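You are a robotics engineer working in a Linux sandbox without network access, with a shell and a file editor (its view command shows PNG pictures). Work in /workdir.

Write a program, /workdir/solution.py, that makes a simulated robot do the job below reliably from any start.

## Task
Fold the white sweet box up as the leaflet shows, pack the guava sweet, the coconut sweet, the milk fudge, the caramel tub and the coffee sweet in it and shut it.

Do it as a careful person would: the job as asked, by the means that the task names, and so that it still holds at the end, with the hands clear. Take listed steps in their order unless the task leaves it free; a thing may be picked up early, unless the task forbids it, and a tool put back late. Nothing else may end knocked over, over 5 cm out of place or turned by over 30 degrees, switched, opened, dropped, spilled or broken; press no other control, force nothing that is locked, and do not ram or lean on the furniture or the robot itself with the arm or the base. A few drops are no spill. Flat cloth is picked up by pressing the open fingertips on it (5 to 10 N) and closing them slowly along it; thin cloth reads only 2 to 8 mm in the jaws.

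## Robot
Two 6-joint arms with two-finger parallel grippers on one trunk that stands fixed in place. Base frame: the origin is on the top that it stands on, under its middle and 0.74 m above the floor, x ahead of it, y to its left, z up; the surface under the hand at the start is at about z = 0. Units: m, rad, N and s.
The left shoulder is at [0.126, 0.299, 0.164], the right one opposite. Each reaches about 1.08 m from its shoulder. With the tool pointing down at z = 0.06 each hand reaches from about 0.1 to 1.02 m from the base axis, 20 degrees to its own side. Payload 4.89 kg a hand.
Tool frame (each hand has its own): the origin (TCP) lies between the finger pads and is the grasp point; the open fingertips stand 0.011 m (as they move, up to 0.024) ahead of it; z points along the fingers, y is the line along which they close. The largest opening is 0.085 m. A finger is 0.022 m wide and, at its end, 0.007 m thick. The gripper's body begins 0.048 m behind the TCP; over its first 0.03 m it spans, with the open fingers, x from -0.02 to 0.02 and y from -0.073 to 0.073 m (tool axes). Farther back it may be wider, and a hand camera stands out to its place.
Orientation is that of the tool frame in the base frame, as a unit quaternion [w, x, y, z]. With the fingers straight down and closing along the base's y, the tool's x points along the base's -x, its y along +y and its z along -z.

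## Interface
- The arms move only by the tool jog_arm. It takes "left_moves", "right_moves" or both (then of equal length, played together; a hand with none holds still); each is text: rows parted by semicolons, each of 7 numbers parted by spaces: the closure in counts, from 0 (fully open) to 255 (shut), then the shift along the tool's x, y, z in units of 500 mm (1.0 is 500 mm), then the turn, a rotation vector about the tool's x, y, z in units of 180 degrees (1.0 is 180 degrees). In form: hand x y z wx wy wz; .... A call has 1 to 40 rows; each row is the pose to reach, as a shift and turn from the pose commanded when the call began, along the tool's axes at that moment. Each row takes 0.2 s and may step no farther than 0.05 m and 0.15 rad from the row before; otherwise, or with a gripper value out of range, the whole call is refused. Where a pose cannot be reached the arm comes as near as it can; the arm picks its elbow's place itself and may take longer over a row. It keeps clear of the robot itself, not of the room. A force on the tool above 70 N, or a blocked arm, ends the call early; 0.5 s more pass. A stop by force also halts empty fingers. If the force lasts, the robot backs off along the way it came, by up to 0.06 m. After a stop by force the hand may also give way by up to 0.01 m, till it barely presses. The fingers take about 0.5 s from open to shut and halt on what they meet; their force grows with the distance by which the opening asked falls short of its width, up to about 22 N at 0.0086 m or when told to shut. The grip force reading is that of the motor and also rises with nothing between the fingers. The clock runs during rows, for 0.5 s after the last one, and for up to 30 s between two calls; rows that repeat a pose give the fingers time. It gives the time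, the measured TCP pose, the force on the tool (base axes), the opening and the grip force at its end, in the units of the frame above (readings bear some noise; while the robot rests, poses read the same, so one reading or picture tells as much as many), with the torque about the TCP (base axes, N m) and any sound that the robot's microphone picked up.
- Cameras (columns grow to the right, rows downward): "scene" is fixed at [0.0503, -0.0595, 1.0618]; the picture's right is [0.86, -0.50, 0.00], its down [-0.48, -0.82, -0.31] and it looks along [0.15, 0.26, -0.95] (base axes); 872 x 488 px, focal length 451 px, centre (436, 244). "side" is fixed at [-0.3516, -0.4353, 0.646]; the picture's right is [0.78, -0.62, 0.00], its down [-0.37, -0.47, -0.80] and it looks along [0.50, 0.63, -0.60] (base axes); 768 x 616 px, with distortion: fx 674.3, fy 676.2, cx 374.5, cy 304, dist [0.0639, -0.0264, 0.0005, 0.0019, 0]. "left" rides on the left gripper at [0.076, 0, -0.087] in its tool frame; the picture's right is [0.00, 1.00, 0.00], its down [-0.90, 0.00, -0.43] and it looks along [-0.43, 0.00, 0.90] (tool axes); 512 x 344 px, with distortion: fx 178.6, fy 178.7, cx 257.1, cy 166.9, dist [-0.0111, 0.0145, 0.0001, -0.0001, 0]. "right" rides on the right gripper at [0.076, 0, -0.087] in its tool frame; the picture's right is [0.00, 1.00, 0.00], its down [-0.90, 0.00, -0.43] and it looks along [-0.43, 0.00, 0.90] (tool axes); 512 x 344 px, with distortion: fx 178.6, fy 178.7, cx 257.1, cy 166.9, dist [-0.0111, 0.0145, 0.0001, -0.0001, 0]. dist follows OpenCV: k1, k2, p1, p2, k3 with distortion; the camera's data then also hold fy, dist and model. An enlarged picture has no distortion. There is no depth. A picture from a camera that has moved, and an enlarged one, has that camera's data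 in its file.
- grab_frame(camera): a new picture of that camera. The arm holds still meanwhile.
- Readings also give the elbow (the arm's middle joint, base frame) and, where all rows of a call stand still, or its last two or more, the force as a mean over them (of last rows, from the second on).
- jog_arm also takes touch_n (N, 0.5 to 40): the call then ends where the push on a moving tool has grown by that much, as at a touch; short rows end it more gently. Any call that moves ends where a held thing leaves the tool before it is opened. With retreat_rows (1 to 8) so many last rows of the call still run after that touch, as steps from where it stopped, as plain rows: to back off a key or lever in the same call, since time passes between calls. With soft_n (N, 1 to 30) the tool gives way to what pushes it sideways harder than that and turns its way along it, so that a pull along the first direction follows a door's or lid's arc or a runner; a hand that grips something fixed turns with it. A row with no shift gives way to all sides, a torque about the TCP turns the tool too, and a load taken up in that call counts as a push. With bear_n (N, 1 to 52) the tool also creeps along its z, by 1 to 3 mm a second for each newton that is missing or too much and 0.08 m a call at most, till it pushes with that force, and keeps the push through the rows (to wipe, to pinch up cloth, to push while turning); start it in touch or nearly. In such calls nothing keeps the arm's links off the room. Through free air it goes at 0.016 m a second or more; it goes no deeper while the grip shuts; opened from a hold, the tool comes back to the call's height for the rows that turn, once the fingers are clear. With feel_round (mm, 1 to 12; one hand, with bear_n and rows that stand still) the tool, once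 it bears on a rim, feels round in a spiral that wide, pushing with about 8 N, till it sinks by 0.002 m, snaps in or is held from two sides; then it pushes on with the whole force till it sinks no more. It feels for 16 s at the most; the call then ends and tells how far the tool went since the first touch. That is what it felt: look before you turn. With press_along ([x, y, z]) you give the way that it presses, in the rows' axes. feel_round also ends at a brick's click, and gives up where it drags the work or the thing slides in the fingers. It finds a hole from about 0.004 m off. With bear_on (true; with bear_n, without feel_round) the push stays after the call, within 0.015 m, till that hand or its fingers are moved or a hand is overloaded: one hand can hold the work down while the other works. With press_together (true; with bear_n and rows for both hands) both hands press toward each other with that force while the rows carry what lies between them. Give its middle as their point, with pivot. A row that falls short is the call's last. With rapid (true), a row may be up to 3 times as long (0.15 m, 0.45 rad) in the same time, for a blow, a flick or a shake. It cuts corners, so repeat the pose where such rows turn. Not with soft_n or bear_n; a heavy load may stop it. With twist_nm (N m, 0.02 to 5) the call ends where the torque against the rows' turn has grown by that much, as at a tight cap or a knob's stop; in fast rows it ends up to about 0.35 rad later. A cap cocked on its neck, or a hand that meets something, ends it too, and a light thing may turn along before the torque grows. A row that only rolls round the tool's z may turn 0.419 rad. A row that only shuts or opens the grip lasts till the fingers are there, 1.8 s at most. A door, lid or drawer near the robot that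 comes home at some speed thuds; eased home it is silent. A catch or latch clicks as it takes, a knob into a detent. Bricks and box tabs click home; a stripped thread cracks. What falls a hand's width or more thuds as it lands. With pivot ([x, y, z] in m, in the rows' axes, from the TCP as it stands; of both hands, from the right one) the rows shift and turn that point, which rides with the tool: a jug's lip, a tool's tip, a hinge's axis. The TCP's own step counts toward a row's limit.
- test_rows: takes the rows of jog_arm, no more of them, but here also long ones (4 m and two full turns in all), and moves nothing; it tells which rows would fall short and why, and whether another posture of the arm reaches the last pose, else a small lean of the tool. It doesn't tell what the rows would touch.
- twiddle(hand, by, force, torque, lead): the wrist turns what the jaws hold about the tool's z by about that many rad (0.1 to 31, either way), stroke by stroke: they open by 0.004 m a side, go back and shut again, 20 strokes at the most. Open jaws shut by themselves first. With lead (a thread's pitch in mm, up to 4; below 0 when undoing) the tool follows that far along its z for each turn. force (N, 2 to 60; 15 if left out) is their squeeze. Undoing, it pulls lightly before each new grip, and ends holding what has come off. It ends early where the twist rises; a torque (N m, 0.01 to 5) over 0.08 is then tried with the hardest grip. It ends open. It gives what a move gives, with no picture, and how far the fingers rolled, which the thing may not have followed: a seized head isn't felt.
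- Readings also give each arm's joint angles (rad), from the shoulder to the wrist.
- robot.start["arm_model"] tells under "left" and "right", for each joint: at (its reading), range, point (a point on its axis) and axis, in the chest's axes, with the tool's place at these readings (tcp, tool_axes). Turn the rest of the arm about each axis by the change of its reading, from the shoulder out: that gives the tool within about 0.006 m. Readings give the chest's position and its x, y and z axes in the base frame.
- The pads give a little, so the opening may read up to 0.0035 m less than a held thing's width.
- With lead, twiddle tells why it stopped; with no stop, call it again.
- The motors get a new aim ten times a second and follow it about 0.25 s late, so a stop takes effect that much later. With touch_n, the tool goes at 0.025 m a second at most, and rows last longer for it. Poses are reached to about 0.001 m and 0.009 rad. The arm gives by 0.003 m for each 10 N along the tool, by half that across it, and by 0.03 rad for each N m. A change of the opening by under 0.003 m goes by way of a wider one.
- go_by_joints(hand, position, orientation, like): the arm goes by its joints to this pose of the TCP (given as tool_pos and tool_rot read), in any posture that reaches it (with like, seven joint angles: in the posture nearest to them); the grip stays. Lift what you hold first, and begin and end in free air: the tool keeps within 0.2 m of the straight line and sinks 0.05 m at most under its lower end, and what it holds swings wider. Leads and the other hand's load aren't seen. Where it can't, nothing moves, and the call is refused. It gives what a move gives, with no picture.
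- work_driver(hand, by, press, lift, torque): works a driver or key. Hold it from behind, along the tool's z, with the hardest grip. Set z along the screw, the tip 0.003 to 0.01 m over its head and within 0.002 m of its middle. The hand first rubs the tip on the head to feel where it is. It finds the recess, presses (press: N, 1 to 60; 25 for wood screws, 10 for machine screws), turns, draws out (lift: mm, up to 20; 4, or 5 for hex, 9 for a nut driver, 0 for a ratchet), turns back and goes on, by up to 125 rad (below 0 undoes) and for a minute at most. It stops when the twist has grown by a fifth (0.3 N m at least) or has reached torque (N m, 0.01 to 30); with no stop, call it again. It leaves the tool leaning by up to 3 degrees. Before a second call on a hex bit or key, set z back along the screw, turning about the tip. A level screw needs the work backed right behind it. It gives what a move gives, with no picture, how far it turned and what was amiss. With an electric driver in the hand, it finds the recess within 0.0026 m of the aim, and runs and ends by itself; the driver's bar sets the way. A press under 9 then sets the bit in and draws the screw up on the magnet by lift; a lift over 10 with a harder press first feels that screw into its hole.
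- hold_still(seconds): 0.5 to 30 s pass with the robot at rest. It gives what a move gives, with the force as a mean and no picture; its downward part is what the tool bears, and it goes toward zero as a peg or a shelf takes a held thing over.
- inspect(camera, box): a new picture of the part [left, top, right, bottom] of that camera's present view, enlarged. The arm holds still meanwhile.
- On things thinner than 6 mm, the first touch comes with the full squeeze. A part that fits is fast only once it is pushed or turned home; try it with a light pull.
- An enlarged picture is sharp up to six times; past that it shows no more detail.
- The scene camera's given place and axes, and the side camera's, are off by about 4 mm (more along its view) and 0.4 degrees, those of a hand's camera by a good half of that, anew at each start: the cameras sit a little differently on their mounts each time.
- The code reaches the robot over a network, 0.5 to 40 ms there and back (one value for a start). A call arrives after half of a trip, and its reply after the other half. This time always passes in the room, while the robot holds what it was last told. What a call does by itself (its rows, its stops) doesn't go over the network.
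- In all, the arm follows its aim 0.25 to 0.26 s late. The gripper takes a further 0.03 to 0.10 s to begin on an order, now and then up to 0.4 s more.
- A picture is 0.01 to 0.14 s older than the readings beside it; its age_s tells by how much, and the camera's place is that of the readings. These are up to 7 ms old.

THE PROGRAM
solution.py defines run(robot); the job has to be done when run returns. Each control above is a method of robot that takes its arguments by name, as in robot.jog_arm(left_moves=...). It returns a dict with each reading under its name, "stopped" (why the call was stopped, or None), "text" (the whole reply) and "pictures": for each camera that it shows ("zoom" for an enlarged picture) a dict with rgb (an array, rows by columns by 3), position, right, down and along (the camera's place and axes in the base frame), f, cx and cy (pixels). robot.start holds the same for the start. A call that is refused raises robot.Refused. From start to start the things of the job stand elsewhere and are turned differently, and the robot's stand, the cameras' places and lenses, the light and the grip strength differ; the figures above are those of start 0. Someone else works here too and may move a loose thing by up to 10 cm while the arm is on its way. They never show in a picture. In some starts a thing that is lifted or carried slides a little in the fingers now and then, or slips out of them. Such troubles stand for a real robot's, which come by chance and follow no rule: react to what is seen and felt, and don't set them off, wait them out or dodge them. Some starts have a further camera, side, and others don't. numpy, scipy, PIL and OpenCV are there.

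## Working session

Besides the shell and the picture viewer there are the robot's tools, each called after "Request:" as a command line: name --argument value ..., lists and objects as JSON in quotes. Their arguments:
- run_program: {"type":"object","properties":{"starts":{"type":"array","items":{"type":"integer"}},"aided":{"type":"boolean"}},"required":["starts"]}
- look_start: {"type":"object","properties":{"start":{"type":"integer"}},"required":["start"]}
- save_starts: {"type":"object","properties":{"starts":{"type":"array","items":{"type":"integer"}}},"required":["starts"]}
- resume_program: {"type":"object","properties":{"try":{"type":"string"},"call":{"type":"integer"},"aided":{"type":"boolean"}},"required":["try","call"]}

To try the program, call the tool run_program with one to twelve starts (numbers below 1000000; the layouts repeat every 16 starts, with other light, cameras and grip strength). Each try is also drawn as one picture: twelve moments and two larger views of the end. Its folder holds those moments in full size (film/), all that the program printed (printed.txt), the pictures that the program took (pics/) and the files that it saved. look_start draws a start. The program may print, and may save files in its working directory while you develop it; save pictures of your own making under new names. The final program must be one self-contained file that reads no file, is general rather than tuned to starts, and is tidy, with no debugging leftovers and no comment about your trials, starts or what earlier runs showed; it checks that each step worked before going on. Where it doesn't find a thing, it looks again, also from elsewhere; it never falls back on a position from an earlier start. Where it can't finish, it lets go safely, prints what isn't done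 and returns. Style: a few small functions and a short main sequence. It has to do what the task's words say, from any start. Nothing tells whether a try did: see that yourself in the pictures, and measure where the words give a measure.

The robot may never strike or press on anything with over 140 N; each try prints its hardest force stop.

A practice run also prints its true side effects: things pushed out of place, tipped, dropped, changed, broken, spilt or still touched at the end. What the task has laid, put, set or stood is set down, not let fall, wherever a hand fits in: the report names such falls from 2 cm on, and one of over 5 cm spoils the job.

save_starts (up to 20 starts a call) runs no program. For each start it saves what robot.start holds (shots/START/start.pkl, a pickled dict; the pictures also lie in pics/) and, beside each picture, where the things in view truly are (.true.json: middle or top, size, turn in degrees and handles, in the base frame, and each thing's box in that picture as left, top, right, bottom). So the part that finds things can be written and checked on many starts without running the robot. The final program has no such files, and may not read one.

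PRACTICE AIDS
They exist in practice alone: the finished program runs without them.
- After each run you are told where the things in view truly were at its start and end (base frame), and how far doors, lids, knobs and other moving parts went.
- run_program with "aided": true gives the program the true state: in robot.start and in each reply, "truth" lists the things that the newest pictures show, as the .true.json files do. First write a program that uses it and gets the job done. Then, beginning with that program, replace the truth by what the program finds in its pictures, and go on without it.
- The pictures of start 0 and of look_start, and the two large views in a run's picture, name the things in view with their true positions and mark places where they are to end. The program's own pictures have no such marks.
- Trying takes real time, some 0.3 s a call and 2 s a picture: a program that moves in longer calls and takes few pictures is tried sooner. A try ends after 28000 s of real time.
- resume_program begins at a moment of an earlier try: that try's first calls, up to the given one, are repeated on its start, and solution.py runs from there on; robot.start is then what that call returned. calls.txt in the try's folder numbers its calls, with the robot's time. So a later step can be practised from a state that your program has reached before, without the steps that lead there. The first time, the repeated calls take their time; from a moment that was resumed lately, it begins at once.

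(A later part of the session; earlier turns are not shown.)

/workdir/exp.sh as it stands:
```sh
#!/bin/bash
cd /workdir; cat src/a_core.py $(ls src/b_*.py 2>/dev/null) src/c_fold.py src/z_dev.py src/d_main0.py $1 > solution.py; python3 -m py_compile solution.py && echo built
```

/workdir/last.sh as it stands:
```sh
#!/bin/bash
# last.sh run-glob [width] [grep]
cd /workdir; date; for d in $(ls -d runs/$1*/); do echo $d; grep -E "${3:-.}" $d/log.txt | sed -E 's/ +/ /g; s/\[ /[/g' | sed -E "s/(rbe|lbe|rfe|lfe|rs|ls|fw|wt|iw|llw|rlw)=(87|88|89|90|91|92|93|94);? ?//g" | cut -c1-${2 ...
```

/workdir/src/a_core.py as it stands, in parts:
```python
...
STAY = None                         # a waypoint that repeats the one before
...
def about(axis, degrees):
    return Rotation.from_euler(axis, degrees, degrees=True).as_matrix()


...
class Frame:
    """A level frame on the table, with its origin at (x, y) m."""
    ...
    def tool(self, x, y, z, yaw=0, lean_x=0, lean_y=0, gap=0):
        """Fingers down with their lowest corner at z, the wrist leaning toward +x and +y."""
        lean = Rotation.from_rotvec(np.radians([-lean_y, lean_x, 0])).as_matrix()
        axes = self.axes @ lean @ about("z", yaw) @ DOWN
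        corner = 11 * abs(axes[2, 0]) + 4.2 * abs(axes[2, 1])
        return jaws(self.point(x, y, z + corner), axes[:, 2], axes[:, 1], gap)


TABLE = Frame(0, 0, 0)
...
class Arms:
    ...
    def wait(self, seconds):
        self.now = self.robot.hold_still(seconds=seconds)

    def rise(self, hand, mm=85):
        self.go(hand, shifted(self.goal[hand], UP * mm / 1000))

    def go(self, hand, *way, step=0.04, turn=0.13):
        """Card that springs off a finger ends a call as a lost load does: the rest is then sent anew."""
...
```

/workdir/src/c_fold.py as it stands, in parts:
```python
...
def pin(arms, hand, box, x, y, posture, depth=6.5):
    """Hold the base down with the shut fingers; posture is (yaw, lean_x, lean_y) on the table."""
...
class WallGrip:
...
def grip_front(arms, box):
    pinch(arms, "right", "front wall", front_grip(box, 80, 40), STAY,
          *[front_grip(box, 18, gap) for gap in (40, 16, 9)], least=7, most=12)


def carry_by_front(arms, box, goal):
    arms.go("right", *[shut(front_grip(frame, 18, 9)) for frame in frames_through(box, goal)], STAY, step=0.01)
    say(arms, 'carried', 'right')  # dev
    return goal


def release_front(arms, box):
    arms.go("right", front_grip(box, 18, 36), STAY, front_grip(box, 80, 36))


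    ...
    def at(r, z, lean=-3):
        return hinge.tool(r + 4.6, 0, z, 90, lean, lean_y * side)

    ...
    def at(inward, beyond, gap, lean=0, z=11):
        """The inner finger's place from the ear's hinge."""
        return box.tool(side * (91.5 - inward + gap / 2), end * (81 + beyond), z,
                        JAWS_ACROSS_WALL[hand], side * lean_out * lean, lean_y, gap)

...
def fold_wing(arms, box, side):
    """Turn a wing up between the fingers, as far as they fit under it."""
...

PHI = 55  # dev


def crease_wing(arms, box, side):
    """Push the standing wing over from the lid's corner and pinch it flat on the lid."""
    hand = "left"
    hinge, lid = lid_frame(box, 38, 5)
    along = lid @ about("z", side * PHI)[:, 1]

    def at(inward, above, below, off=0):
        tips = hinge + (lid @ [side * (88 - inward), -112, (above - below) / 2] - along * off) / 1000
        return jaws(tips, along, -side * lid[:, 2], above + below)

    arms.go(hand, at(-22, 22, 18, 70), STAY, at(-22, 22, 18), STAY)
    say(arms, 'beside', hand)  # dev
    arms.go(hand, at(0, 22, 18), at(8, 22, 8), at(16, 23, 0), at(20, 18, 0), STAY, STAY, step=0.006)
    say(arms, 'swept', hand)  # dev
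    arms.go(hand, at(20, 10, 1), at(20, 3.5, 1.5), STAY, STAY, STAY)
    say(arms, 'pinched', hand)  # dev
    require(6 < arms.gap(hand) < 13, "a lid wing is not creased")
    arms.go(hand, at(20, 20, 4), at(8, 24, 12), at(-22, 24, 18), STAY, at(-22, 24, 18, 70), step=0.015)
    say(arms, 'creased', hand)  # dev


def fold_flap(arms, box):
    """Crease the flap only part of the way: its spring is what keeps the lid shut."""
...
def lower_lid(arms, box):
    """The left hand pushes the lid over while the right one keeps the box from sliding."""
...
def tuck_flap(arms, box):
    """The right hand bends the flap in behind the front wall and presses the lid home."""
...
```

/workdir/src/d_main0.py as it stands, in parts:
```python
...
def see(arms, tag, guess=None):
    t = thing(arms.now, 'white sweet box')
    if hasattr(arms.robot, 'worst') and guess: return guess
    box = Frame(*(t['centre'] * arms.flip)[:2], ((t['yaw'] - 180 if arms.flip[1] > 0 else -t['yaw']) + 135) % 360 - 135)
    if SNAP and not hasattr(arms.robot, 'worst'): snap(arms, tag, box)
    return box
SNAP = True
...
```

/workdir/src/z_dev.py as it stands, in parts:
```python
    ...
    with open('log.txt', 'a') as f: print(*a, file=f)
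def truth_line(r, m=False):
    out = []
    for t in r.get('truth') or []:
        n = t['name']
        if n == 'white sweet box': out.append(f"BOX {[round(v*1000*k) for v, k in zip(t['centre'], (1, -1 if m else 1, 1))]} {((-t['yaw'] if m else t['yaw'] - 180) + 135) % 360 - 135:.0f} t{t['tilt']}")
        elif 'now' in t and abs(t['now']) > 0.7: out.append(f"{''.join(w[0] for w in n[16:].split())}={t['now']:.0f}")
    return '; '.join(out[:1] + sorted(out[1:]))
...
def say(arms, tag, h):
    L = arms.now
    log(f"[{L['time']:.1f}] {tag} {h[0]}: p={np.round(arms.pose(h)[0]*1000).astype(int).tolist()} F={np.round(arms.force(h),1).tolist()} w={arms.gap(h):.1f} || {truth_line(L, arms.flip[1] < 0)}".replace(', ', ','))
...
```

```bash
cd /workdir && cat dev/mock.py && cat dev/kin.py && cat dev/tools.py && cat dev/x1.py
```

```text
"""kinematic stand-in for the robot: reports rows with little clearance"""
import sys, pickle, importlib.util, traceback
sys.path.insert(0,'/workdir/dev')
import kin
from tools import *
class Mock:
    class Refused(Exception): pass
    def __init__(s,i,lim=float(__import__('os').environ.get('LIM',0.03))):
        s.start=pickle.load(open(f'/workdir/shots/{i}/start.pkl','rb')); s.truth=list(truths(i).values()); s.start['truth']=s.truth
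        s.P={h:(np.array(s.start[h+'_tool_pos']),qmat(s.start[h+'_tool_rot'])) for h in ('left','right')}
        s.w={h:0.085 for h in s.P}; s.q={h:kin.ik(h,*s.P[h]) for h in s.P}; s.t=0; s.lim=lim; s.mock=True; s.n=0; s.worst=[]; s.rail=0.58 if i in (9,14) else 0.83
        t=truths(i)['sweet box leaflet']; a=np.radians(t['yaw']); u=np.array([np.cos(a),np.sin(a),0]); v=np.array([-np.sin(a),np.cos(a),0]); c=np.array(t['centre'])
        s.extra={'rail':(np.array([-2,s.rail,0.18]),np.array([0.8,s.rail,0.18]),0.04)}
        for k in np.linspace(-.5,.5,14): m=c+v*0.193*k+[0,0,0.265*k]; s.extra['leaf%.1f'%k]=(m-0.21*u,m+0.21*u,0.004)
    def fake(s,h):
        names=[f.name for f in traceback.extract_stack()]
        if 'feel_edge' in names: return [20*np.sign(s.P[h][0][0]),0,2]
        return [0,0,10 if {'pin','fold_wall','raise_front'}&set(names) else 0]
    def reply(s):
        r=dict(time=s.t,stopped=None,text='heard: click',truth=s.truth,pictures=s.start['pictures'])
        for h in s.P:
            r.update({h+'_tool_pos':list(s.P[h][0].round(4)),h+'_tool_rot':mquat(s.P[h][1]),h+'_contact_force':s.fake(h),h+'_torque':[0,0,0],h+'_grip_width':round(s.w[h],4),h+'_gripper_force':0,h+'_joint angles':kin.q7(s.q[h])})
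        return r
    def jog_arm(s,left_moves=None,right_moves=None,**kw):
        rows={h:np.array([[float(v) for v in r.split()] for r in m.split(';')]) for h,m in (('left',left_moves),('right',right_moves)) if m}
        P0=dict(s.P); worst=(9,); s.n+=1
        n=len(next(iter(rows.values()))); assert n<=40
        if 'touch_n' in kw: n=max(1,int(n*0.6))
        for i in range(n):
            for h,r in rows.items():
                p=P0[h][0]+P0[h][1]@r[i,1:4]*0.5; R=P0[h][1]@Rot.from_rotvec(r[i,4:]*np.pi).as_matrix()
                k=3 if kw.get('rapid') else 1
                rv=Rot.from_matrix(s.P[h][1].T@R).as_rotvec()
                assert np.linalg.norm(p-s.P[h][0])<=0.05*k and np.linalg.norm(rv)<=(0.419 if np.linalg.norm(rv[:2])<1e-3 else 0.15*k),'step'
                s.P[h]=(p,R); s.w[h]=0.085*(1-r[i,0]/255); q=kin.ik(h,p,R)
                if q is None: worst=min(worst,(-1,'noik',h,i,tuple(p.round(3))))
                else:
                    if np.abs(q-s.q[h]).max()>1.5: worst=min(worst,(-0.6,'jump J%d'%(np.abs(q-s.q[h]).argmax()+1),h,i,tuple(p.round(3))))
                    s.q[h]=q
            for h in rows:
                o='left' if h=='right' else 'right'
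                c=kin.clear(h,s.q[h],s.w[h],other=kin.caps(o,s.q[o],s.w[o]),extra=s.extra); worst=min(worst,(round(float(c[0]),3),c[1],h,i,tuple(s.P[h][0].round(3))))
        s.t+=0.2*n+0.5; hh=list(rows)[0]
        if 'bring_blank' in [f.name for f in traceback.extract_stack()] and abs(P0[hh][0][2]-s.P[hh][0][2])<1e-4:
            t=[t for t in s.truth if t['name']=='white sweet box'][0]; t['centre']=list(np.array(t['centre'])+0.8*(s.P[hh][0]-P0[hh][0]))
        if worst[0]<s.lim and not (worst[1].endswith('table') and worst[4][0]<-0.13):
            fr=[f'{f.name}:{f.lineno}' for f in traceback.extract_stack() if 'solution' in f.filename or 'sol_' in f.filename]
            print('TIGHT',s.n,str(worst).replace('np.float64',''),[f for f in fr if not f.startswith(('run','go:','play'))][:3]); s.worst.append(worst)
        r=s.reply(); r['stopped']='touch' if 'touch_n' in kw else None; return r
    def hold_still(s,seconds): s.t+=seconds; return s.reply()
    def grab_frame(s,camera): return s.reply()
    def inspect(s,camera,box): return s.reply()
class Cut(Exception): pass
def loadsol(path):
    spec=importlib.util.spec_from_file_location('sol',path); m=importlib.util.module_from_spec(spec); spec.loader.exec_module(m); return m
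if __name__=='__main__':
    import os; os.chdir('/tmp')
    m=loadsol('/workdir/solution.py')
    for a in sys.argv[1:]:
        if ':' in a:      # run:call  -> state saved by the program
            d,n=a.split(':'); d=glob.glob(f'/workdir/runs/{d}*')[0]
            S=[json.loads(l) for l in open(d+'/states.txt')]; S=S[-1] if n=='end' else min(S,key=lambda r:abs(r['time']-float(n)))
            r=Mock(int(d.split('start')[-1])%16); r.start.update(S); r.truth=list({t["name"]:t for t in r.truth+(S.get("truth") or [])}.values()); r.start["truth"]=r.truth
            r.P={h:(np.array(S[h+'_tool_pos']),qmat(S[h+'_tool_rot'])) for h in r.P}; r.q={h:kin.ik(h,*r.P[h]) for h in r.P}; r.w={h:S[h+'_grip_width'] for h in r.P}
        else: r=Mock(int(a))
        m.require=lambda *a:None; m.run(r); print('start',a,'time',round(r.t),'calls',r.n)
import numpy as np
from lib0 import rx,ry,rz,DOWN,tip,unit,Z
M=np.diag([1.,-1,1])
LO=np.array([-2.967,-1.658,0.035,-1.152,-2.967,-3.054]); HI=np.array([2.967,1.955,2.862,4.765,2.967,3.054])
BASE=np.array([0.06,-0.42,0.164])
def Rx(a): c,s=np.cos(a),np.sin(a); return np.array([[1,0,0],[0,c,-s],[0,s,c]])
def Ry(a): c,s=np.cos(a),np.sin(a); return np.array([[c,0,s],[0,1,0],[-s,0,c]])
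def Rz(a): c,s=np.cos(a),np.sin(a); return np.array([[c,-s,0],[s,c,0],[0,0,1]])
def fk(h,q):
    A=Rz(q[0]); n=A[:,1]; S=BASE+0.138*n
    d1=A@[np.sin(q[1]),0,np.cos(q[1])]; d2=A@[np.sin(q[1]+q[2]),0,np.cos(q[1]+q[2])]
    E=S+0.425*d1-0.131*n; W1=E+0.392*d2; W2=W1+0.127*n
    P=A@Ry(q[1]+q[2]-q[3]); W=W2+0.1*P[:,0]
    R=P@Rx(-(q[4]-np.pi/2))@Rz(-q[5])@DOWN
    pts=dict(B=BASE,S=S,E=E,W1=W1,W2=W2,W=W,n=n,d1=d1,d2=d2,a=P[:,0],p=W+0.242*R[:,2])
    if h=='left': pts={k:M@v for k,v in pts.items()}; R=M@R@M
    pts['R']=R; return pts
def ik(h,p,R,flip=False):
    p=np.asarray(p,float)
    if h=='left': p=M@p; R=M@R@M
    W=p-0.242*R[:,2]-BASE; r=np.hypot(W[0],W[1])
    if r<0.1345: return None
    q1=np.arctan2(W[1],W[0])-np.arcsin(0.134/r)
    A=Rz(q1); Q=A.T@R@DOWN     # Ry(pitch) Rx(b) Rz(-q6)
    z=Q[:,2]; b=-np.arcsin(np.clip(z[1],-1,1)); pitch=np.arctan2(z[0],z[2])
    if flip: b=np.pi-b; pitch+=np.pi
    q5=(np.pi/2-b+np.pi)%(2*np.pi)-np.pi
    T=(Ry(pitch)@Rx(b)).T@Q; q6=-np.arctan2(T[1,0],T[0,0])
    w=A.T@W-0.1*Ry(pitch)[:,0]; d2=w[0]**2+w[2]**2
    c=(d2-0.425**2-0.392**2)/(2*0.425*0.392)
    if abs(c)>1: return None
    q3=np.arccos(c); q2=np.arctan2(w[0],w[2])-np.arctan2(0.392*np.sin(q3),0.425+0.392*c)
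    q4=(q2+q3-pitch-1.8+np.pi)%(2*np.pi)-np.pi+1.8
    return np.array([(q1+np.pi)%(2*np.pi)-np.pi,q2,q3,q4,q5,q6])
def caps(h,q,w=0.03):
    k=fk(h,q); n=k['n']; R=k['R']; p=k['p']; t=lambda *v:p+R@np.array(v)
    C={'base':(k['B']-[0,0,0.12],k['B']+[0,0,0.02],0.068),
       'shoulder':(k['S']-0.10*n,k['S']+0.02*n,0.062),
       'upper':(k['S'],k['S']+0.4*k['d1'],0.05),
       'elbow':(k['E']+0.02*n,k['E']+0.14*n,0.058),
       'fore':(k['E'],k['W1'],0.04),
       'w1':(k['W1']-0.02*n,k['W1']+0.12*n,0.041),
       'w2':(k['W2']-0.01*k['a'],k['W2']+0.11*k['a'],0.041),
       'w3':(k['W']-0.02*R[:,2],t(0,0,-0.10),0.041),
       'cam':(t(0.04,0,-0.11),t(0.08,0,-0.10),0.026),
       'palm':(t(0,-0.040-0.12*w,-0.065),t(0,0.040+0.12*w,-0.065),0.024),
       'knuck':(t(0,-w/2-0.015,-0.035),t(0,w/2+0.015,-0.035),0.017),
       'f1':(t(0,-w/2-.003,-0.02),t(0,-w/2-.003,tip(w)-0.01),0.011),'f2':(t(0,w/2+.003,-0.02),t(0,w/2+.003,tip(w)-0.01),0.011)}
    return C
POLE={'foot':(np.array([0,0,0.]),np.array([0,0,0.03]),0.052),'bracket':(np.array([-0.085,0,0.088]),np.array([0.04,0,0.088]),0.032),'tube':(np.array([0,0,0.1]),np.array([-0.2,0,0.94]),0.021)}
def segd(A,B):
    """min distances between two capsule sets"""
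    p1=np.array([c[0] for c in A.values()])[:,None]; d1=np.array([c[1] for c in A.values()])[:,None]-p1
    p2=np.array([c[0] for c in B.values()])[None]; d2=np.array([c[1] for c in B.values()])[None]-p2
    r=p1-p2; a=(d1*d1).sum(-1); e=(d2*d2).sum(-1); f=(d2*r).sum(-1); c=(d1*r).sum(-1); b=(d1*d2).sum(-1)
    s=np.clip((b*f-c*e)/np.maximum(a*e-b*b,1e-12),0,1); t=np.clip((b*s+f)/e,0,1); s=np.clip((b*t-c)/a,0,1)
    D=np.linalg.norm(r+d1*s[...,None]-d2*t[...,None],axis=-1)-np.array([c[2] for c in A.values()])[:,None]-np.array([c[2] for c in B.values()])[None]
    i,j=np.unravel_index(D.argmin(),D.shape); return D[i,j],list(A)[i]+'/'+list(B)[j]
def sub(C,*k): return {n:C[n] for n in k}
HAND=('w3','cam','palm','knuck','f1','f2')
def clear(h,q,w=0.03,other=None,extra=None):
    if q is None: return -1,'noik'
    m=np.minimum(q-LO,HI-q)
    if m.min()<0: return -0.5,'J%d'%(m.argmin()+1)
    C=caps(h,q,w)
    d,n=segd(C,POLE)
    out=[(d+0.03,n),segd(sub(C,'w1','w2',*HAND),sub(C,'base','shoulder','upper')),segd(sub(C,'cam','palm','knuck','f1','f2'),sub(C,'fore')),segd(sub(C,'cam','knuck','f1','f2'),sub(C,'w1'))]
    lo=min(((min(C[n][0][2],C[n][1][2])-C[n][2]+0.03),n+'/table') for n in ('w1','w2','w3','cam','palm')); out.append(lo)
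    if other is not None: d,n=segd(C,other); out.append((d,n+'(o)'))
    if extra is not None: out.append(segd(C,extra))
    return min(out)
def q6(j): return np.array([j[0],j[1],j[3],j[4],j[5],j[6]])
def q7(q): return [float(v) for v in (q[0],q[1],0,q[2],q[3],q[4],q[5])]
import sys, json, glob, pickle
sys.path.insert(0,'/workdir/dev')
from lib0 import *
def load(path):
    c=json.load(open(path.replace('.png','.json')))
    for k in ('position','right','down','along','dist'):
        if k in c: c[k]=np.array(c[k],float)
    c['rgb']=np.array(Image.open(path).convert('RGB')); return c
def ortho(cam,c,B,xr,yr,res,z=0.003):
    xs=np.arange(xr[0],xr[1],res); ys=np.arange(yr[0],yr[1],res)
    X,Y=np.meshgrid(xs,ys); P=np.stack([X,Y,0*X],-1)@B.T+[c[0],c[1],z]
    uv=project(cam,P).astype(np.float32)
    return cv2.remap(cam['rgb'],uv[...,0]-0.5,uv[...,1]-0.5,cv2.INTER_CUBIC), (uv[...,0]>2)&(uv[...,1]>2)&(uv[...,0]<cam['rgb'].shape[1]-2)&(uv[...,1]<cam['rgb'].shape[0]-2)
def montage(files,out,cols=3,w=None):
    ims=[Image.open(f).convert('RGB') for f in files]
    if w: ims=[i.resize((w,int(i.size[1]*w/i.size[0])),Image.LANCZOS) for i in ims]
    W=max(i.size[0] for i in ims); H=max(i.size[1] for i in ims)
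    M=Image.new('RGB',(W*cols,H*((len(ims)+cols-1)//cols)))
    from PIL import ImageDraw
    for k,(i,f) in enumerate(zip(ims,files)):
        ImageDraw.Draw(i).text((3,3),f.split('/')[-1],fill=(255,0,0)); M.paste(i,((k%cols)*W,(k//cols)*H))
    M.save(out)
HALF=[(0,-188),(31,-188),(33,-191),(65,-191),(67,-188),(85,-188),(88,-140),(88,-135),(93,-135),(93,-84),(94.5,-84),(94.5,-142),(128,-142),(138.5,-122),(138.5,-81),(140.5,-81),(140.5,81),(138.5,81),(138.5,117),(128,136.5),(94.5,136.5),(94.5,84),(92,84),(92,133),(88,133),(88,140),(98,143),(112,158),(128.5,184),(128.5,268),(88,284),(88,291),(83,291),(71,332),(0,332)]
OUT=np.array(HALF+[(-x,y) for x,y in HALF[::-1]])/1000
def truths(i):
    T={}
    for f in glob.glob(f'/workdir/shots/{i}/pics/*.true.json'):
        for t in json.load(open(f))['things']: T[t['name']]=t
    return T
def job(arms):
    global SNAP; SNAP = False
    box = see(arms, 'x'); hinge = box.moved(12, 84, 90)
    arms.go('right', over_front(hinge, -24, 6, 27), STAY); say(arms, 'at6', 'right')
    squeeze(arms, hinge); lock_tabs(arms, hinge, 0)
```

```bash
cd /workdir && ./last.sh 048_start3 220 | tail -60; tail -5 runs/048_start3/calls.txt; ls runs/048_start3
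```

```text
[180.2] ear r: p=[91,130,92] F=[0.2,-0.2,0.3] w=70.1 || BOX [33,202,1] -90 t0; l=-1; 
 edge 2.1 r -1.5 f 8.6 z -0.9
[189.5] rolled r: p=[224,205,28] F=[6.2,-0.7,0.0] w=0.1 || BOX [33,201,1] -91 t0; fw=1; iw=2; wt=2
[191.2] up16 r: p=[216,205,57] F=[9.7,-3.6,2.5] w=0.1 || BOX [33,201,1] -91 t0; fw=8; iw=11; wt=12
[193.1] up30 r: p=[196,205,82] F=[3.9,1.6,0.5] w=0.1 || BOX [33,201,1] -91 t0; fw=14; iw=15; wt=34
[195.1] up48 r: p=[173,205,102] F=[3.6,-1.0,1.1] w=0.1 || BOX [33,201,1] -91 t0; fw=31; iw=13; wt=38
[197.0] up66 r: p=[142,204,114] F=[1.2,0.1,1.9] w=0.1 || BOX [33,201,1] -91 t0; fw=52; iw=11; wt=39
[199.5] up r: p=[94,193,101] F=[0.6,0.6,2.5] w=0.1 || BOX [33,201,1] -91 t0; iw=10; wt=47
[202.9] at68.7 r: p=[110,193,87] F=[0.8,-0.5,2.5] w=48.0 || BOX [33,201,1] -91 t0; iw=11; wt=55
[204.2] at56 r: p=[106,194,76] F=[0.2,-1.8,4.4] w=48.0 || BOX [33,201,1] -91 t0; iw=14; wt=69
[205.3] at43.4 r: p=[102,194,65] F=[0.0,0.7,5.6] w=42.9 || BOX [33,201,1] -91 t0; iw=32; wt=73
[206.5] at32 r: p=[103,193,54] F=[-0.5,1.5,3.5] w=35.4 || BOX [33,201,1] -91 t0; iw=28; wt=97
[207.6] at22 r: p=[104,193,46] F=[-1.7,-0.5,4.8] w=32.2 || BOX [33,201,1] -91 t0; iw=41; wt=98
[208.7] at13 r: p=[104,194,37] F=[-3.1,-1.0,3.8] w=32.2 || BOX [33,201,1] -91 t0; iw=50; wt=98
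 [209.9] ! stopped in row 3 (right hand): the held thing left the tool; the commanded pose is now the measured one
[210.7] at6 r: p=[105,194,30] F=[-2.6,2.0,0.3] w=27.7 || BOX [33,201,1] -91 t0; iw=58; wt=98
[212.0] squeeze r: p=[109,193,32] F=[0.0,-0.5,5.2] w=20.1 || BOX [33,201,1] -91 t0; iw=86; wt=81
[213.8] squeeze r: p=[114,193,32] F=[3.0,0.0,6.9] w=9.8 || BOX [33,201,1] -91 t0; iw=109; wt=71
[215.5] open r: p=[113,193,98] F=[0.0,0.2,0.0] w=29.6 || BOX [33,201,1] -91 t0; iw=100; wt=79
 [217.9] ! heard: click, click
[217.9] rim52 r: p=[110,205,77] F=[0.8,-0.9,2.8] w=0.0 || BOX [33,201,1] -91 t0; iw=98; wt=81
[219.1] rim49 r: p=[110,205,77] F=[-2.4,0.5,8.8] w=0.0 || BOX [33,201,1] -91 t0; iw=98; wt=81
[220.2] rim46 r: p=[110,205,76] F=[-2.5,-1.0,13.5] w=0.0 || BOX [33,201,1] -91 t0; iw=97; wt=82
[221.3] rim43 r: p=[110,205,75] F=[-3.5,-2.7,18.6] w=0.0 || BOX [33,201,1] -91 t0; 
[226.2] pinch front wall r: p=[110,157,45] F=[-1.1,0.0,0.2] w=9.7 || BOX [29,202,2] -90 t0; 
[229.5] carried r: p=[110,146,45] F=[-0.2,0.9,3.0] w=9.7 || BOX [30,191,2] -90 t0; 
[231.8] pinch lid flap l: p=[-302,197,0] F=[-0.1,0.5,-0.3] w=2.7 || BOX [29,191,2] -90 t0; 
[236.5] lid up l: p=[-32,196,241] F=[-1.7,-0.2,-0.7] w=3.2 || BOX [29,191,2] -90 t0; l=15; lf=-38; 
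[243.9] free l: p=[-240,195,218] F=[-0.7,-1.0,0.0] w=85.2 || BOX [30,190,2] -90 t0; l=6; lf=-11; 
[246.6] pinch lid wing l: p=[-177,324,141] F=[-0.3,1.2,0.1] w=2.9 || BOX [30,190,2] -90 t0; l=5; lf=-11; 
[251.3] rolled l: p=[-167,246,152] F=[1.2,-0.1,-0.8] w=5.2 || BOX [30,192,3] -91 t1; l=5; lf=-26; rlw=141; 
[267.9] free l: p=[-193,281,248] F=[0.7,-0.4,-0.5] w=29.9 || BOX [30,191,2] -90 t0; lf=-16; rlw=84; 
[272.2] pinch lid wing l: p=[-179,66,142] F=[0.4,0.1,-0.3] w=2.3 || BOX [29,191,2] -90 t0; l=5; lf=-15; 
[276.9] rolled l: p=[-168,144,153] F=[-3.1,-4.6,1.7] w=8.1 || BOX [31,193,2] -91 t0; l=-2; lf=-54; llw=143; 
[293.4] free l: p=[-195,112,250] F=[0.2,-0.1,0.4] w=29.9 || BOX [30,191,2] -90 t0; lf=-31; llw=85; 
[298.5] pinch lid flap l: p=[-246,155,156] F=[-0.1,0.2,1.0] w=2.8 || BOX [29,191,2] -90 t0; l=4; lf=-32; llw=85; 
[302.9] bent l: p=[-203,155,141] F=[-1.8,-1.0,1.2] w=2.8 || BOX [30,191,2] -90 t0; l=5; lf=99; llw=85; 
[308.9] free l: p=[-193,156,227] F=[0.3,0.3,-0.6] w=40.0 || BOX [29,191,2] -90 t0; l=4; lf=55; llw=85; 
[313.4] carried r: p=[159,146,45] F=[-0.7,0.2,3.8] w=9.3 || BOX [78,190,2] -90 t0; 
[324.4] pinch guava sweet r: p=[332,294,38] F=[0.6,0.0,-0.4] w=36.0 || BOX [78,190,2] -90 t0; lf=55; 
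[326.9] above r: p=[109,218,120] F=[0.4,-0.4,-0.5] w=36.0 || BOX [78,190,2] -90 t0; 
[328.4] down r: p=[108,217,35] F=[0.2,0.9,-0.9] w=36.0 || BOX [78,190,2] -90 t0; bw=36; 
[335.4] pinch coconut sweet r: p=[329,206,34] F=[0.0,0.2,-0.1] w=47.6 || BOX [78,190,2] -90 t0; lf=55; 
[338.3] above r: p=[47,240,119] F=[0.3,-0.6,-0.5] w=47.6 || BOX [78,190,2] -90 t0; bw=36; rlw=84; 
[339.8] down r: p=[47,240,33] F=[-0.1,0.0,-0.2] w=47.6 || BOX [78,190,2] -90 t0; bw=36; 
[346.5] pinch milk fudge r: p=[326,121,35] F=[-0.1,0.4,-1.2] w=44.5 || BOX [78,190,2] -90 t0; lf=55; 
[349.4] above r: p=[46,191,119] F=[-0.2,0.3,-0.5] w=44.5 || BOX [78,190,2] -90 t0; bw=36; l=4; 
[350.9] down r: p=[48,192,34] F=[0.7,-0.7,-0.4] w=44.5 || BOX [78,190,2] -90 t0; bw=36; 
[357.6] pinch caramel tub r: p=[325,34,32] F=[0.0,-0.8,0.8] w=47.9 || BOX [78,190,2] -90 t0; l=4; lf=55; 
[360.5] above r: p=[46,143,115] F=[-0.1,0.4,-1.3] w=47.9 || BOX [78,190,2] -90 t0; bw=36; llw=85; 
[362.0] down r: p=[47,141,31] F=[0.6,-0.1,-1.3] w=47.9 || BOX [78,190,2] -90 t0; bw=36; 
[368.9] pinch coffee sweet r: p=[322,-63,37] F=[-0.3,-0.4,-0.1] w=34.3 || BOX [78,190,2] -90 t0; l=4; lf=55; llw=85; rlw=84
[371.8] above r: p=[108,158,121] F=[0.0,-0.8,0.2] w=34.0 || BOX [78,190,2] -90 t0; bw=36; 
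[373.3] down r: p=[108,157,36] F=[-0.5,-0.2,-0.1] w=34.0 || BOX [78,190,2] -90 t0; bw=36; 
[379.7] fence r: p=[187,194,44] F=[0.1,-0.2,0.0] w=0.0 || BOX [77,190,2] -90 t0; lf=55; 
[387.3] s(90,37) l: p=[24,195,135] F=[-0.6,0.5,0.4] w=0.1 || BOX [78,190,2] -90 t0; l=36; lf=55; llw=85; rlw=84; 
[388.4] s(90,47) l: p=[29,195,126] F=[-10.7,3.1,25.1] w=0.1 || BOX [78,190,1] -90 t0; l=41; lf=55; llw=85; rlw=83; 
FAILED the lid does not come down
[388.4] end r: p=[187,194,44] F=[-0.1,-0.3,-0.2] w=0.0 || BOX [78,190,1] -90 t0; l=41; lf=55; llw=85; rlw=83; 
[388.4] end l: p=[29,195,126] F=[-10.7,3.1,25.1] w=0.1 || BOX [78,190,1] -90 t0; l=41; lf=55; llw=85; rlw=83; 
158 375.4 s jog_arm
159 379.7 s jog_arm
160 383.6 s jog_arm
161 387.3 s jog_arm
162 388.4 s jog_arm
calls.txt
film
film.png
log.txt
pics
printed.txt
solution.py
states.txt
```

```bash
cd /workdir && for r in 042_start13 046_start6 046_start3 046_start9 046_start14 048_start9 048_start10; do ./last.sh $r 200 'rolled l|free l|s\(90|FAILED|end'; done
```

```text
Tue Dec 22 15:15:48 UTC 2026
runs/042_start13/
[220.2] free l: p=[-240,193,220] F=[0.8,0.2,0.0] w=85.1 || BOX [30,194,2] -90 t0; iw=96; l=6; lf=-10; wt=85
[227.7] rolled l: p=[-168,246,153] F=[-2.9,1.3,0.4] w=5.1 || BOX [31,195,3] -91 t1; iw=96; l=5; lf=-54; rlw=147; wt=85
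[242.3] free l: p=[-196,280,251] F=[0.1,-0.4,0.7] w=29.9 || BOX [30,194,2] -90 t0; iw=96; lf=-30; wt=85
[251.3] rolled l: p=[-169,143,153] F=[-3.2,-5.1,2.4] w=5.7 || BOX [31,194,3] -90 t1; iw=96; l=3; lf=-63; llw=148; wt=85
[265.9] free l: p=[-195,111,252] F=[-0.2,0.6,-0.2] w=30.1 || BOX [30,194,2] -90 t0; iw=96; lf=-33; wt=85
[281.4] free l: p=[-194,154,231] F=[0.7,0.7,-0.4] w=39.9 || BOX [30,194,2] -90 t0; iw=96; l=6; lf=56; wt=85
[356.5] s(90,37) l: p=[39,195,135] F=[-1.3,-0.7,1.3] w=0.1 || BOX [92,195,2] -90 t0; iw=95; l=35; lf=55; wt=84
[357.7] s(90,47) l: p=[47,195,121] F=[-1.1,-0.6,1.0] w=0.1 || BOX [92,195,2] -90 t0; bw=90; iw=95; l=46; wt=84
[359.0] s(90,66) l: p=[49,195,94] F=[1.3,-0.7,1.9] w=0.1 || BOX [92,195,2] -90 t0; bw=90; iw=95; l=66; lf=55; wt=84
[393.6] end r: p=[138,195,166] F=[-1.3,-1.1,0.2] w=0.0 || BOX [93,194,2] -90 t0; bw=87; iw=95; l=93; lf=87; wt=84
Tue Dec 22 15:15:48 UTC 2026
runs/046_start6/
[240.2] free l: p=[-242,196,219] F=[0.7,-0.6,0.3] w=85.1 || BOX [30,192,2] -90 t0; lf=-9; 
[247.6] rolled l: p=[-169,246,153] F=[-2.8,3.6,2.7] w=5.0 || BOX [31,193,2] -91 t0; l=2; lf=-45; rlw=148; 
[264.3] free l: p=[-194,280,252] F=[0.7,0.1,0.4] w=30.0 || BOX [30,192,2] -90 t0; lf=-25; 
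[273.3] rolled l: p=[-168,142,154] F=[-3.8,-4.9,3.8] w=5.1 || BOX [31,193,2] -90 t0; lf=-61; llw=151; 
[289.8] free l: p=[-196,111,249] F=[-0.7,0.4,0.2] w=29.9 || BOX [30,192,2] -90 t0; lf=-34; 
[305.3] free l: p=[-195,155,230] F=[0.1,0.5,-0.9] w=40.0 || BOX [30,192,2] -90 t0; lf=56; 
[377.0] s(90,37) l: p=[47,195,134] F=[0.3,-0.9,0.9] w=0.0 || BOX [100,192,2] -90 t0; l=36; lf=56; 
[378.1] s(90,47) l: p=[55,194,121] F=[-1.2,-0.1,0.6] w=0.0 || BOX [100,192,2] -90 t0; l=46; 
[379.4] s(90,66) l: p=[58,194,95] F=[0.7,1.1,1.3] w=0.0 || BOX [99,192,2] -90 t0; bw=90; l=65; lf=56; 
[413.6] end r: p=[146,194,166] F=[0.5,-0.3,-0.6] w=0.0 || BOX [102,192,2] -90 t0; bw=87; l=93; lf=87; 
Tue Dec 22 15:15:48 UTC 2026
runs/046_start3/
FAILED an ear is not folded in
[144.5] end r: p=[138,190,45] F=[3.0,-3.4,-0.3] w=5.1 || BOX [37,138,5] 6 t1; fw=-1; lfe=-27; ls=69; rfe=172; 
[144.5] end l: p=[-60,204,36] F=[-2.4,2.0,0.2] w=6.2 || BOX [37,138,5] 6 t1; fw=-1; lfe=-27; ls=69; rfe=172; 
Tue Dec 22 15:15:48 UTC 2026
runs/046_start9/
FAILED the side wall is not between the fingers
[142.5] end r: p=[139,230,48] F=[1.5,0.2,4.9] w=5.6 || BOX [35,192,4] 0 t1; bw=1; rfe=-42; rs=76
[142.5] end l: p=[-194,200,144] F=[0.6,0.1,-0.3] w=0.1 || BOX [35,192,4] 0 t1; bw=1; rfe=-42; rs=76
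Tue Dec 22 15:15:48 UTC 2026
runs/046_start14/
FAILED the inner wall does not close on the ears
[227.7] end r: p=[76,193,44] F=[12.1,-0.9,0.2] w=16.5 || BOX [-1,203,6] -90 t3; bw=3; iw=95; wt=75
[227.7] end l: p=[-81,213,24] F=[-7.0,1.8,31.3] w=0.2 || BOX [-1,203,6] -90 t3; bw=3; iw=95; wt=75
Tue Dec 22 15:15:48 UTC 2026
runs/048_start9/
[266.5] free l: p=[-241,195,220] F=[-0.6,0.6,-0.1] w=85.3 || BOX [29,192,2] -90 t0; l=1; lf=-9; 
[274.0] rolled l: p=[-168,246,154] F=[-0.6,2.0,-0.1] w=6.6 || BOX [30,193,2] -91 t0; lf=-25; llw=141; 
[290.6] free l: p=[-194,279,249] F=[0.0,-0.3,0.5] w=29.9 || BOX [30,192,2] -90 t0; lf=-14; llw=83; 
[299.7] rolled l: p=[-168,144,154] F=[-1.8,-5.3,0.5] w=7.3 || BOX [31,194,2] -91 t0; l=-4; lf=-53; rlw=144; 
[316.3] free l: p=[-194,112,251] F=[1.0,-1.1,-0.6] w=29.9 || BOX [30,193,2] -90 t0; lf=-30; rlw=86; 
[331.8] free l: p=[-193,156,232] F=[-0.5,0.7,-0.6] w=40.1 || BOX [30,192,2] -90 t0; l=1; lf=56; rlw=86; 
[411.1] s(90,37) l: p=[26,195,135] F=[-1.2,-0.7,1.8] w=0.1 || BOX [79,192,2] -90 t0; l=36; lf=55; llw=83; rlw=86; 
[412.2] s(90,47) l: p=[29,195,126] F=[-7.5,3.1,20.8] w=0.1 || BOX [78,192,1] -90 t0; l=41; lf=55; llw=83; rlw=86; 
FAILED the lid does not come down
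[412.2] end r: p=[188,195,43] F=[2.4,-0.1,-0.4] w=0.1 || BOX [78,192,1] -90 t0; l=41; lf=55; llw=83; rlw=86; 
[412.2] end l: p=[29,195,126] F=[-7.5,3.1,20.8] w=0.1 || BOX [78,192,1] -90 t0; l=41; lf=55; llw=83; rlw=86; 
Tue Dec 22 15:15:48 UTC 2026
runs/048_start10/
[242.5] free l: p=[-243,197,218] F=[0.3,-0.4,0.0] w=84.8 || BOX [31,194,2] -90 t0; l=6; lf=-10; 
[249.9] rolled l: p=[-168,247,152] F=[-2.5,3.1,0.9] w=6.8 || BOX [32,194,3] -91 t1; l=3; lf=-33; rlw=141; 
[266.5] free l: p=[-195,280,251] F=[0.7,0.9,0.2] w=30.1 || BOX [31,194,2] -90 t0; lf=-15; rlw=84; 
[275.6] rolled l: p=[-168,143,153] F=[-3.7,-3.9,1.6] w=6.9 || BOX [32,195,2] -90 t0; l=1; lf=-50; llw=145; 
[292.1] free l: p=[-195,112,251] F=[-0.4,0.1,-0.3] w=30.2 || BOX [31,194,2] -90 t0; lf=-28; 
[307.6] free l: p=[-195,155,230] F=[0.1,0.6,-0.6] w=40.2 || BOX [31,194,2] -90 t0; l=6; lf=55; 
[390.4] s(90,37) l: p=[25,195,135] F=[-1.3,0.6,0.4] w=0.0 || BOX [78,192,2] -89 t0; l=36; lf=55; rlw=84; 
[391.5] s(90,47) l: p=[30,194,125] F=[-8.0,2.9,19.6] w=0.0 || BOX [78,192,1] -89 t0; l=41; lf=55; rlw=80; 
FAILED the lid does not come down
[391.5] end r: p=[187,194,42] F=[1.0,-0.8,-0.6] w=0.0 || BOX [78,192,1] -89 t0; l=41; lf=55; rlw=80; 
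[391.5] end l: p=[30,194,125] F=[-8.0,2.9,19.6] w=0.0 || BOX [78,192,1] -89 t0; l=41; lf=55; rlw=80; 
```

View /workdir/runs/048_start3/film.png

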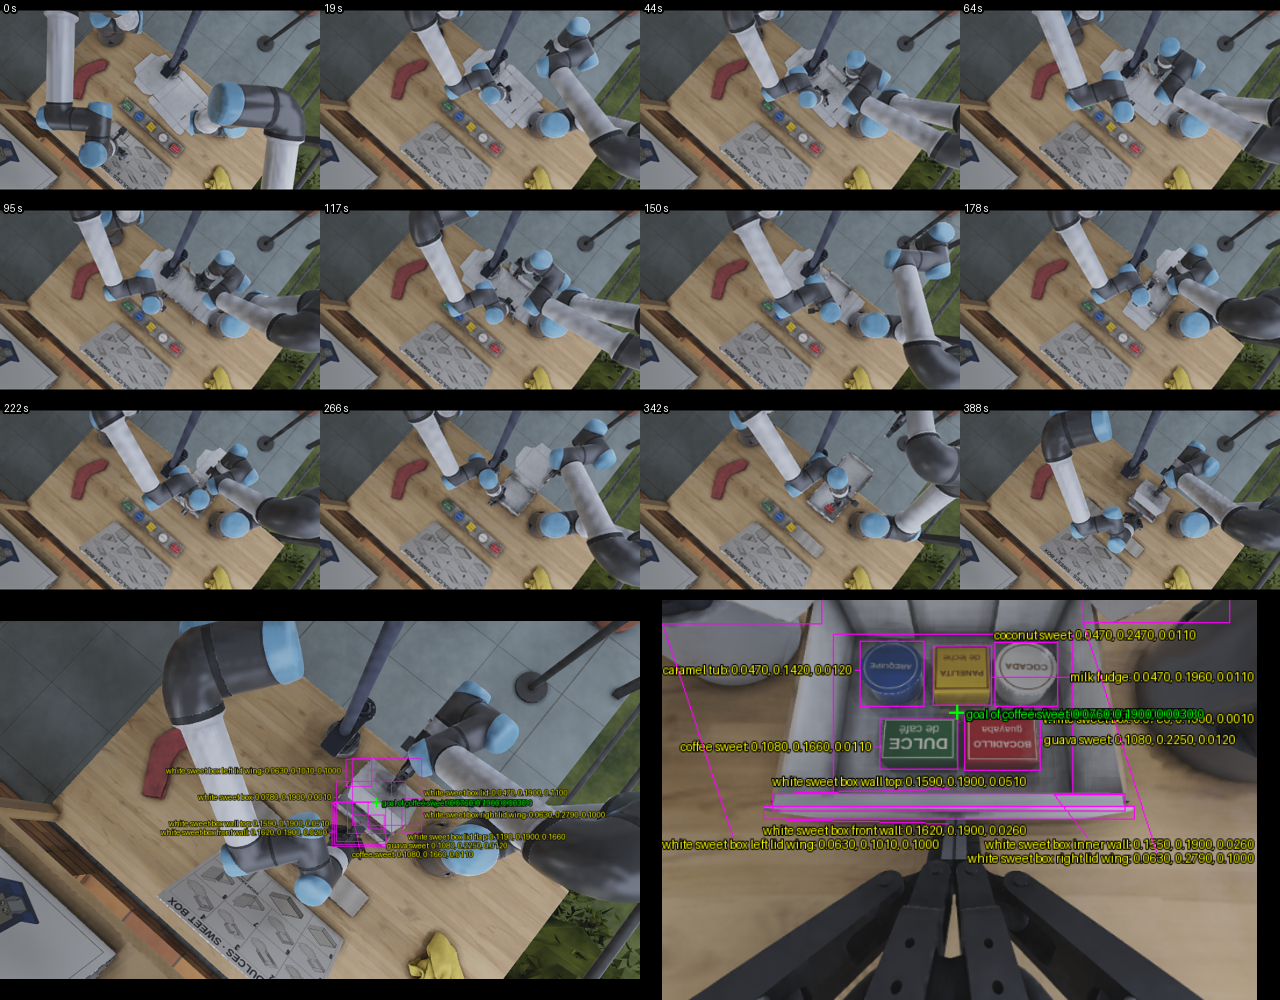

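```bash
cd /workdir && python3 - <<'E'
import re
s=open('src/c_fold.py').read()
s=s.replace("PHI = 55  # dev\n\n\n","")
s=s.replace('about("z", side * PHI)','about("z", side * 30)')
s=s.replace("tips = hinge + (lid @ [side * (88 - inward), -112, (above - below) / 2] - along * off) / 1000","tips = hinge + lid @ [side * (88 - inward), -116 - off, (above - below) / 2] / 1000")
open('src/c_fold.py','w').write(s)
E
./exp.sh && LIM=0.032 python3 dev/mock.py 3 6 14; grep -n "24[0-9]\.. s" runs/048_start3/calls.txt
```

```text
built
start 3 time 398 calls 170
TIGHT 145 (0.026, 'f2/leaf-0.5', 'right', 1, ((0.251), (-0.018), (0.034))) ['job:701', 'pack:653', 'pinch:216']
start 6 time 394 calls 170
start 14 time 425 calls 179
108:108 240.1 s hold_still
109:109 242.6 s jog_arm
110:110 243.9 s jog_arm
111:111 246.6 s jog_arm
```

```bash
cd /workdir && cat > dev/x1.py <<'E'
def job(arms):
    global SNAP; SNAP = False
    box = Frame(0.03, 0.195, -90)
    fold_wing(arms, box, -1); crease_wing(arms, box, -1); fold_wing(arms, box, 1); crease_wing(arms, box, 1); fold_flap(arms, box)
    arms.go('left', TABLE.tool(-280, 200, 260, -90, -70))
    box = carry_by_front(arms, box, Frame(0.078, 0.195, -90)); release_front(arms, box)
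    arms.go('right', TABLE.tool(250, 150, 130, 0), TABLE.tool(280, 200, 130, -90)); box = see(arms, 'open', box)
    lower_lid(arms, box); tuck_flap(arms, box); arms.wait(3); say(arms, 'end', 'right')
E
sed -i 's/^def truth_line(r, m=False):/def truth_line(r, m=False):/' src/z_dev.py; sed -i 's/(87|88|89|90|91|92|93|94)/(88|89|90|91|92)/; s/|llw|rlw)=/)=/' last.sh; ./exp.sh dev/x1.py
```

```text
built
```

Request:
resume_program --try "048_start3" --call 110 --aided true

```text
start 3: the program ran to its end; ended at 264 s after 8 calls; force stops 0; side effects: sweet box front is still touched; sweet box inner is still touched; sweet box right dust is still touched; picture: runs/049_start3/film.png
truly, at the start (base frame, m): white sweet box middle [0.107, 0.16, 0.002], turned 172.0 degrees; guava sweet middle [0.331, 0.303, 0.018], turned -87.0 degrees; white sweet box inside top [0.107, 0.159, 0.003], turned 172.0 degrees; coconut sweet middle [0.329, 0.213, 0.018], turned -91.0 degrees; milk fudge middle [0.327, 0.123, 0.018], turned -97.0 degrees; caramel tub middle [0.324, 0.033, 0.018], turned -91.0 degrees; coffee sweet middle [0.322, -0.057, 0.018], turned -88.0 degrees; sweet box leaflet middle [0.529, 0.156, 0.133], turned -90.0 degrees; yellow face cloth middle [0.356, 0.613, 0.02], its own corners [[0.258, 0.627, 0.003], [0.335, 0.555, 0.003], [0.529, 0.632, 0.003], [0.325, 0.723, 0.005]], 34% lying open; sweets board middle [0.327, 0.123, 0.005], turned -91.0 degrees; white sweet box left side middle [0.223, 0.144, 0.002], turned to 0.0 degrees (shut 90.0, open 0.0); white sweet box left back ear middle [0.207, 0.037, 0.002], turned to 0.0 degrees (shut 90.0, open 0.0); white sweet box left front ear middle [0.238, 0.253, 0.002], turned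 to -0.0 degrees (shut 90.0, open 0.0); white sweet box left lid wing middle [0.182, -0.068, 0.002], turned to 0.0 degrees (shut 90.0, open 0.0)
truly, at the end (base frame, m): white sweet box middle [0.026, 0.183, 0.002], turned 95.0 degrees; guava sweet middle [0.331, 0.303, 0.018], turned -87.0 degrees; white sweet box inside top [0.024, 0.183, 0.004], turned 95.0 degrees; coconut sweet middle [0.329, 0.213, 0.018], turned -91.0 degrees; milk fudge middle [0.327, 0.123, 0.018], turned -97.0 degrees; caramel tub middle [0.324, 0.033, 0.018], turned -91.0 degrees; coffee sweet middle [0.322, -0.057, 0.018], turned -88.0 degrees; white sweet box left front ear middle [0.112, 0.129, 0.025], turned to 89.9 degrees (shut 90.0, open 0.0); white sweet box wall top middle [0.106, 0.19, 0.051], turned to 90.8 degrees (shut 90.0, open 0.0); white sweet box inner wall middle [0.103, 0.19, 0.027], turned to 89.8 degrees (shut 90.0, open 0.0); white sweet box front wall middle [0.11, 0.191, 0.027], turned to 90.4 degrees (shut 90.0, open 0.0); white sweet box right lid wing middle [-0.148, 0.256, 0.105], turned to 84.9 degrees (shut 90.0, open 0.0); white sweet box left side middle [0.035, 0.093, 0.026], turned to 91.5 degrees (shut 90.0, open 0.0); white sweet box right front ear middle [0.101, 0.252, 0.027], turned to 89.9 degrees (shut 90.0, open 0.0); white sweet box lid middle [-0.151, 0.166, 0.089], turned to 6.9 degrees (shut 90.0, open 0.0); white sweet box lid flap middle [-0.223, 0.159, 0.155], turned to -15.5 degrees (shut 90.0, open 0.0)
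truly, parts that move: white sweet box left side turns from 90 (shut) to 0 (open) degrees: 0 at the start, 0 to 161.3 on the way, 91.5 at the end; white sweet box left back ear turns from 90 (shut) to 0 (open) degrees: 0 at the start, -78.9 to 172 on the way, 91.3 at the end; white sweet box left front ear turns from 90 (shut) to 0 (open) degrees: -0 at the start, -78.9 to 172 on the way, 89.9 at the end; white sweet box left lid wing turns from 90 (shut) to 0 (open) degrees: 0 at the start, 0 to 0 on the way, 0 at the end; white sweet box lid flap turns from 90 (shut) to 0 (open) degrees: 0 at the start, -38.3 to 0.7 on the way, -15.5 at the end; white sweet box lid turns from 90 (shut) to 0 (open) degrees: 0 at the start, -1.4 to 14.9 on the way, 6.9 at the end; white sweet box back wall turns from 90 (shut) to 0 (open) degrees: -0 at the start, -0.7 to 0.4 on the way, -0.4 at the end; white sweet box front wall turns from 90 (shut) to 0 (open) degrees: -0 at the start, -0 to 90.6 on the way, 90.4 at the end
FAILED a lid wing is not creased
```

```bash
cd /workdir && ./last.sh 049 200
```

```text
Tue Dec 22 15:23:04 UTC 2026
runs/049_start3/
restored /workdir/runs/048_start3/states.txt
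[246.6] pinch lid wing l: p=[-177,324,142] F=[-1.3,0.3,-0.1] w=2.8 || BOX [30,190,2] -90 t0; l=7; lf=-11; 
[250.9] rolled l: p=[-160,251,157] F=[1.3,-1.7,-0.5] w=4.6 || BOX [30,193,2] -91 t0; l=7; lf=-17; rlw=134; 
[254.8] free l: p=[-194,290,248] F=[0.8,-0.3,0.2] w=29.8 || BOX [30,191,2] -90 t0; lf=-16; rlw=68; 
[258.5] beside l: p=[-190,317,124] F=[-0.5,-0.2,0.4] w=39.7 || BOX [30,191,2] -90 t0; l=6; lf=-16; rlw=68; 
[261.2] swept l: p=[-187,276,130] F=[-2.5,3.3,0.6] w=18.4 || BOX [27,184,2] -86 t0; l=7; lf=-16; rlw=102; 
 [263.6] ! stopped in row 5 (left hand): the held thing left the tool; the commanded pose is now the measured one
[264.3] pinched l: p=[-192,275,126] F=[-2.0,3.5,0.7] w=4.8 || BOX [26,183,2] -85 t0; l=7; lf=-16; rlw=85; 
FAILED a lid wing is not creased
[264.3] end r: p=[110,147,45] F=[0.8,-3.7,2.6] w=11.7 || BOX [26,183,2] -85 t0; l=7; lf=-16; rlw=85; 
[264.3] end l: p=[-192,275,126] F=[-2.0,3.5,0.7] w=4.8 || BOX [26,183,2] -85 t0; l=7; lf=-16; rlw=85; 
```

```bash
cd /workdir && python3 - <<'E'
s=open('src/c_fold.py').read()
s=s.replace("arms.go(hand, at(-22, 22, 18, 70), STAY, at(-22, 22, 18), STAY)","arms.go(hand, at(-30, 26, 18, 70), STAY, at(-30, 26, 18), STAY)")
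s=s.replace("arms.go(hand, at(0, 22, 18), at(8, 22, 8), at(16, 23, 0), at(20, 18, 0), STAY, STAY, step=0.006)","arms.go(hand, at(0, 28, 18), at(8, 26, 8), at(16, 24, 0), at(20, 18, 0), STAY, STAY, step=0.006)")
s=s.replace("at(-22, 24, 18), STAY, at(-22, 24, 18, 70), step=0.015)","at(-30, 24, 18), STAY, at(-30, 24, 18, 70), step=0.015)")
open('src/c_fold.py','w').write(s)
E
cat > dev/x1.py <<'E'
def job(arms):
    global SNAP; SNAP = False
    box = Frame(0.03, 0.195, -90)
    release_front(arms, box); box = see(arms, 'x'); pin(arms, 'right', box, 10, 15, (180, 20, -5)); box = see(arms, 'x')
    fold_wing(arms, box, -1); crease_wing(arms, box, -1); fold_wing(arms, box, 1); crease_wing(arms, box, 1); fold_flap(arms, box)
    arms.go('left', TABLE.tool(-280, 200, 260, -90, -70)); arms.rise('right'); box = see(arms, 'x'); grip_front(arms, box)
    box = carry_by_front(arms, box, Frame(0.078, 0.195, -90)); release_front(arms, box)
    arms.go('right', TABLE.tool(250, 150, 130, 0), TABLE.tool(280, 200, 130, -90)); box = see(arms, 'open', box)
    lower_lid(arms, box); tuck_flap(arms, box); arms.wait(3); say(arms, 'end', 'right')
E
./exp.sh dev/x1.py; LIM=0.032 python3 dev/mock.py 048_start3:243.9
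```

```text
built
TIGHT 34 (0.031, 'f1/f2(o)', 'right', 4, ((0.129), (0.194), (0.123))) ['job:716', 'tuck_flap:564']
start 048_start3:243.9 time 135 calls 49
```

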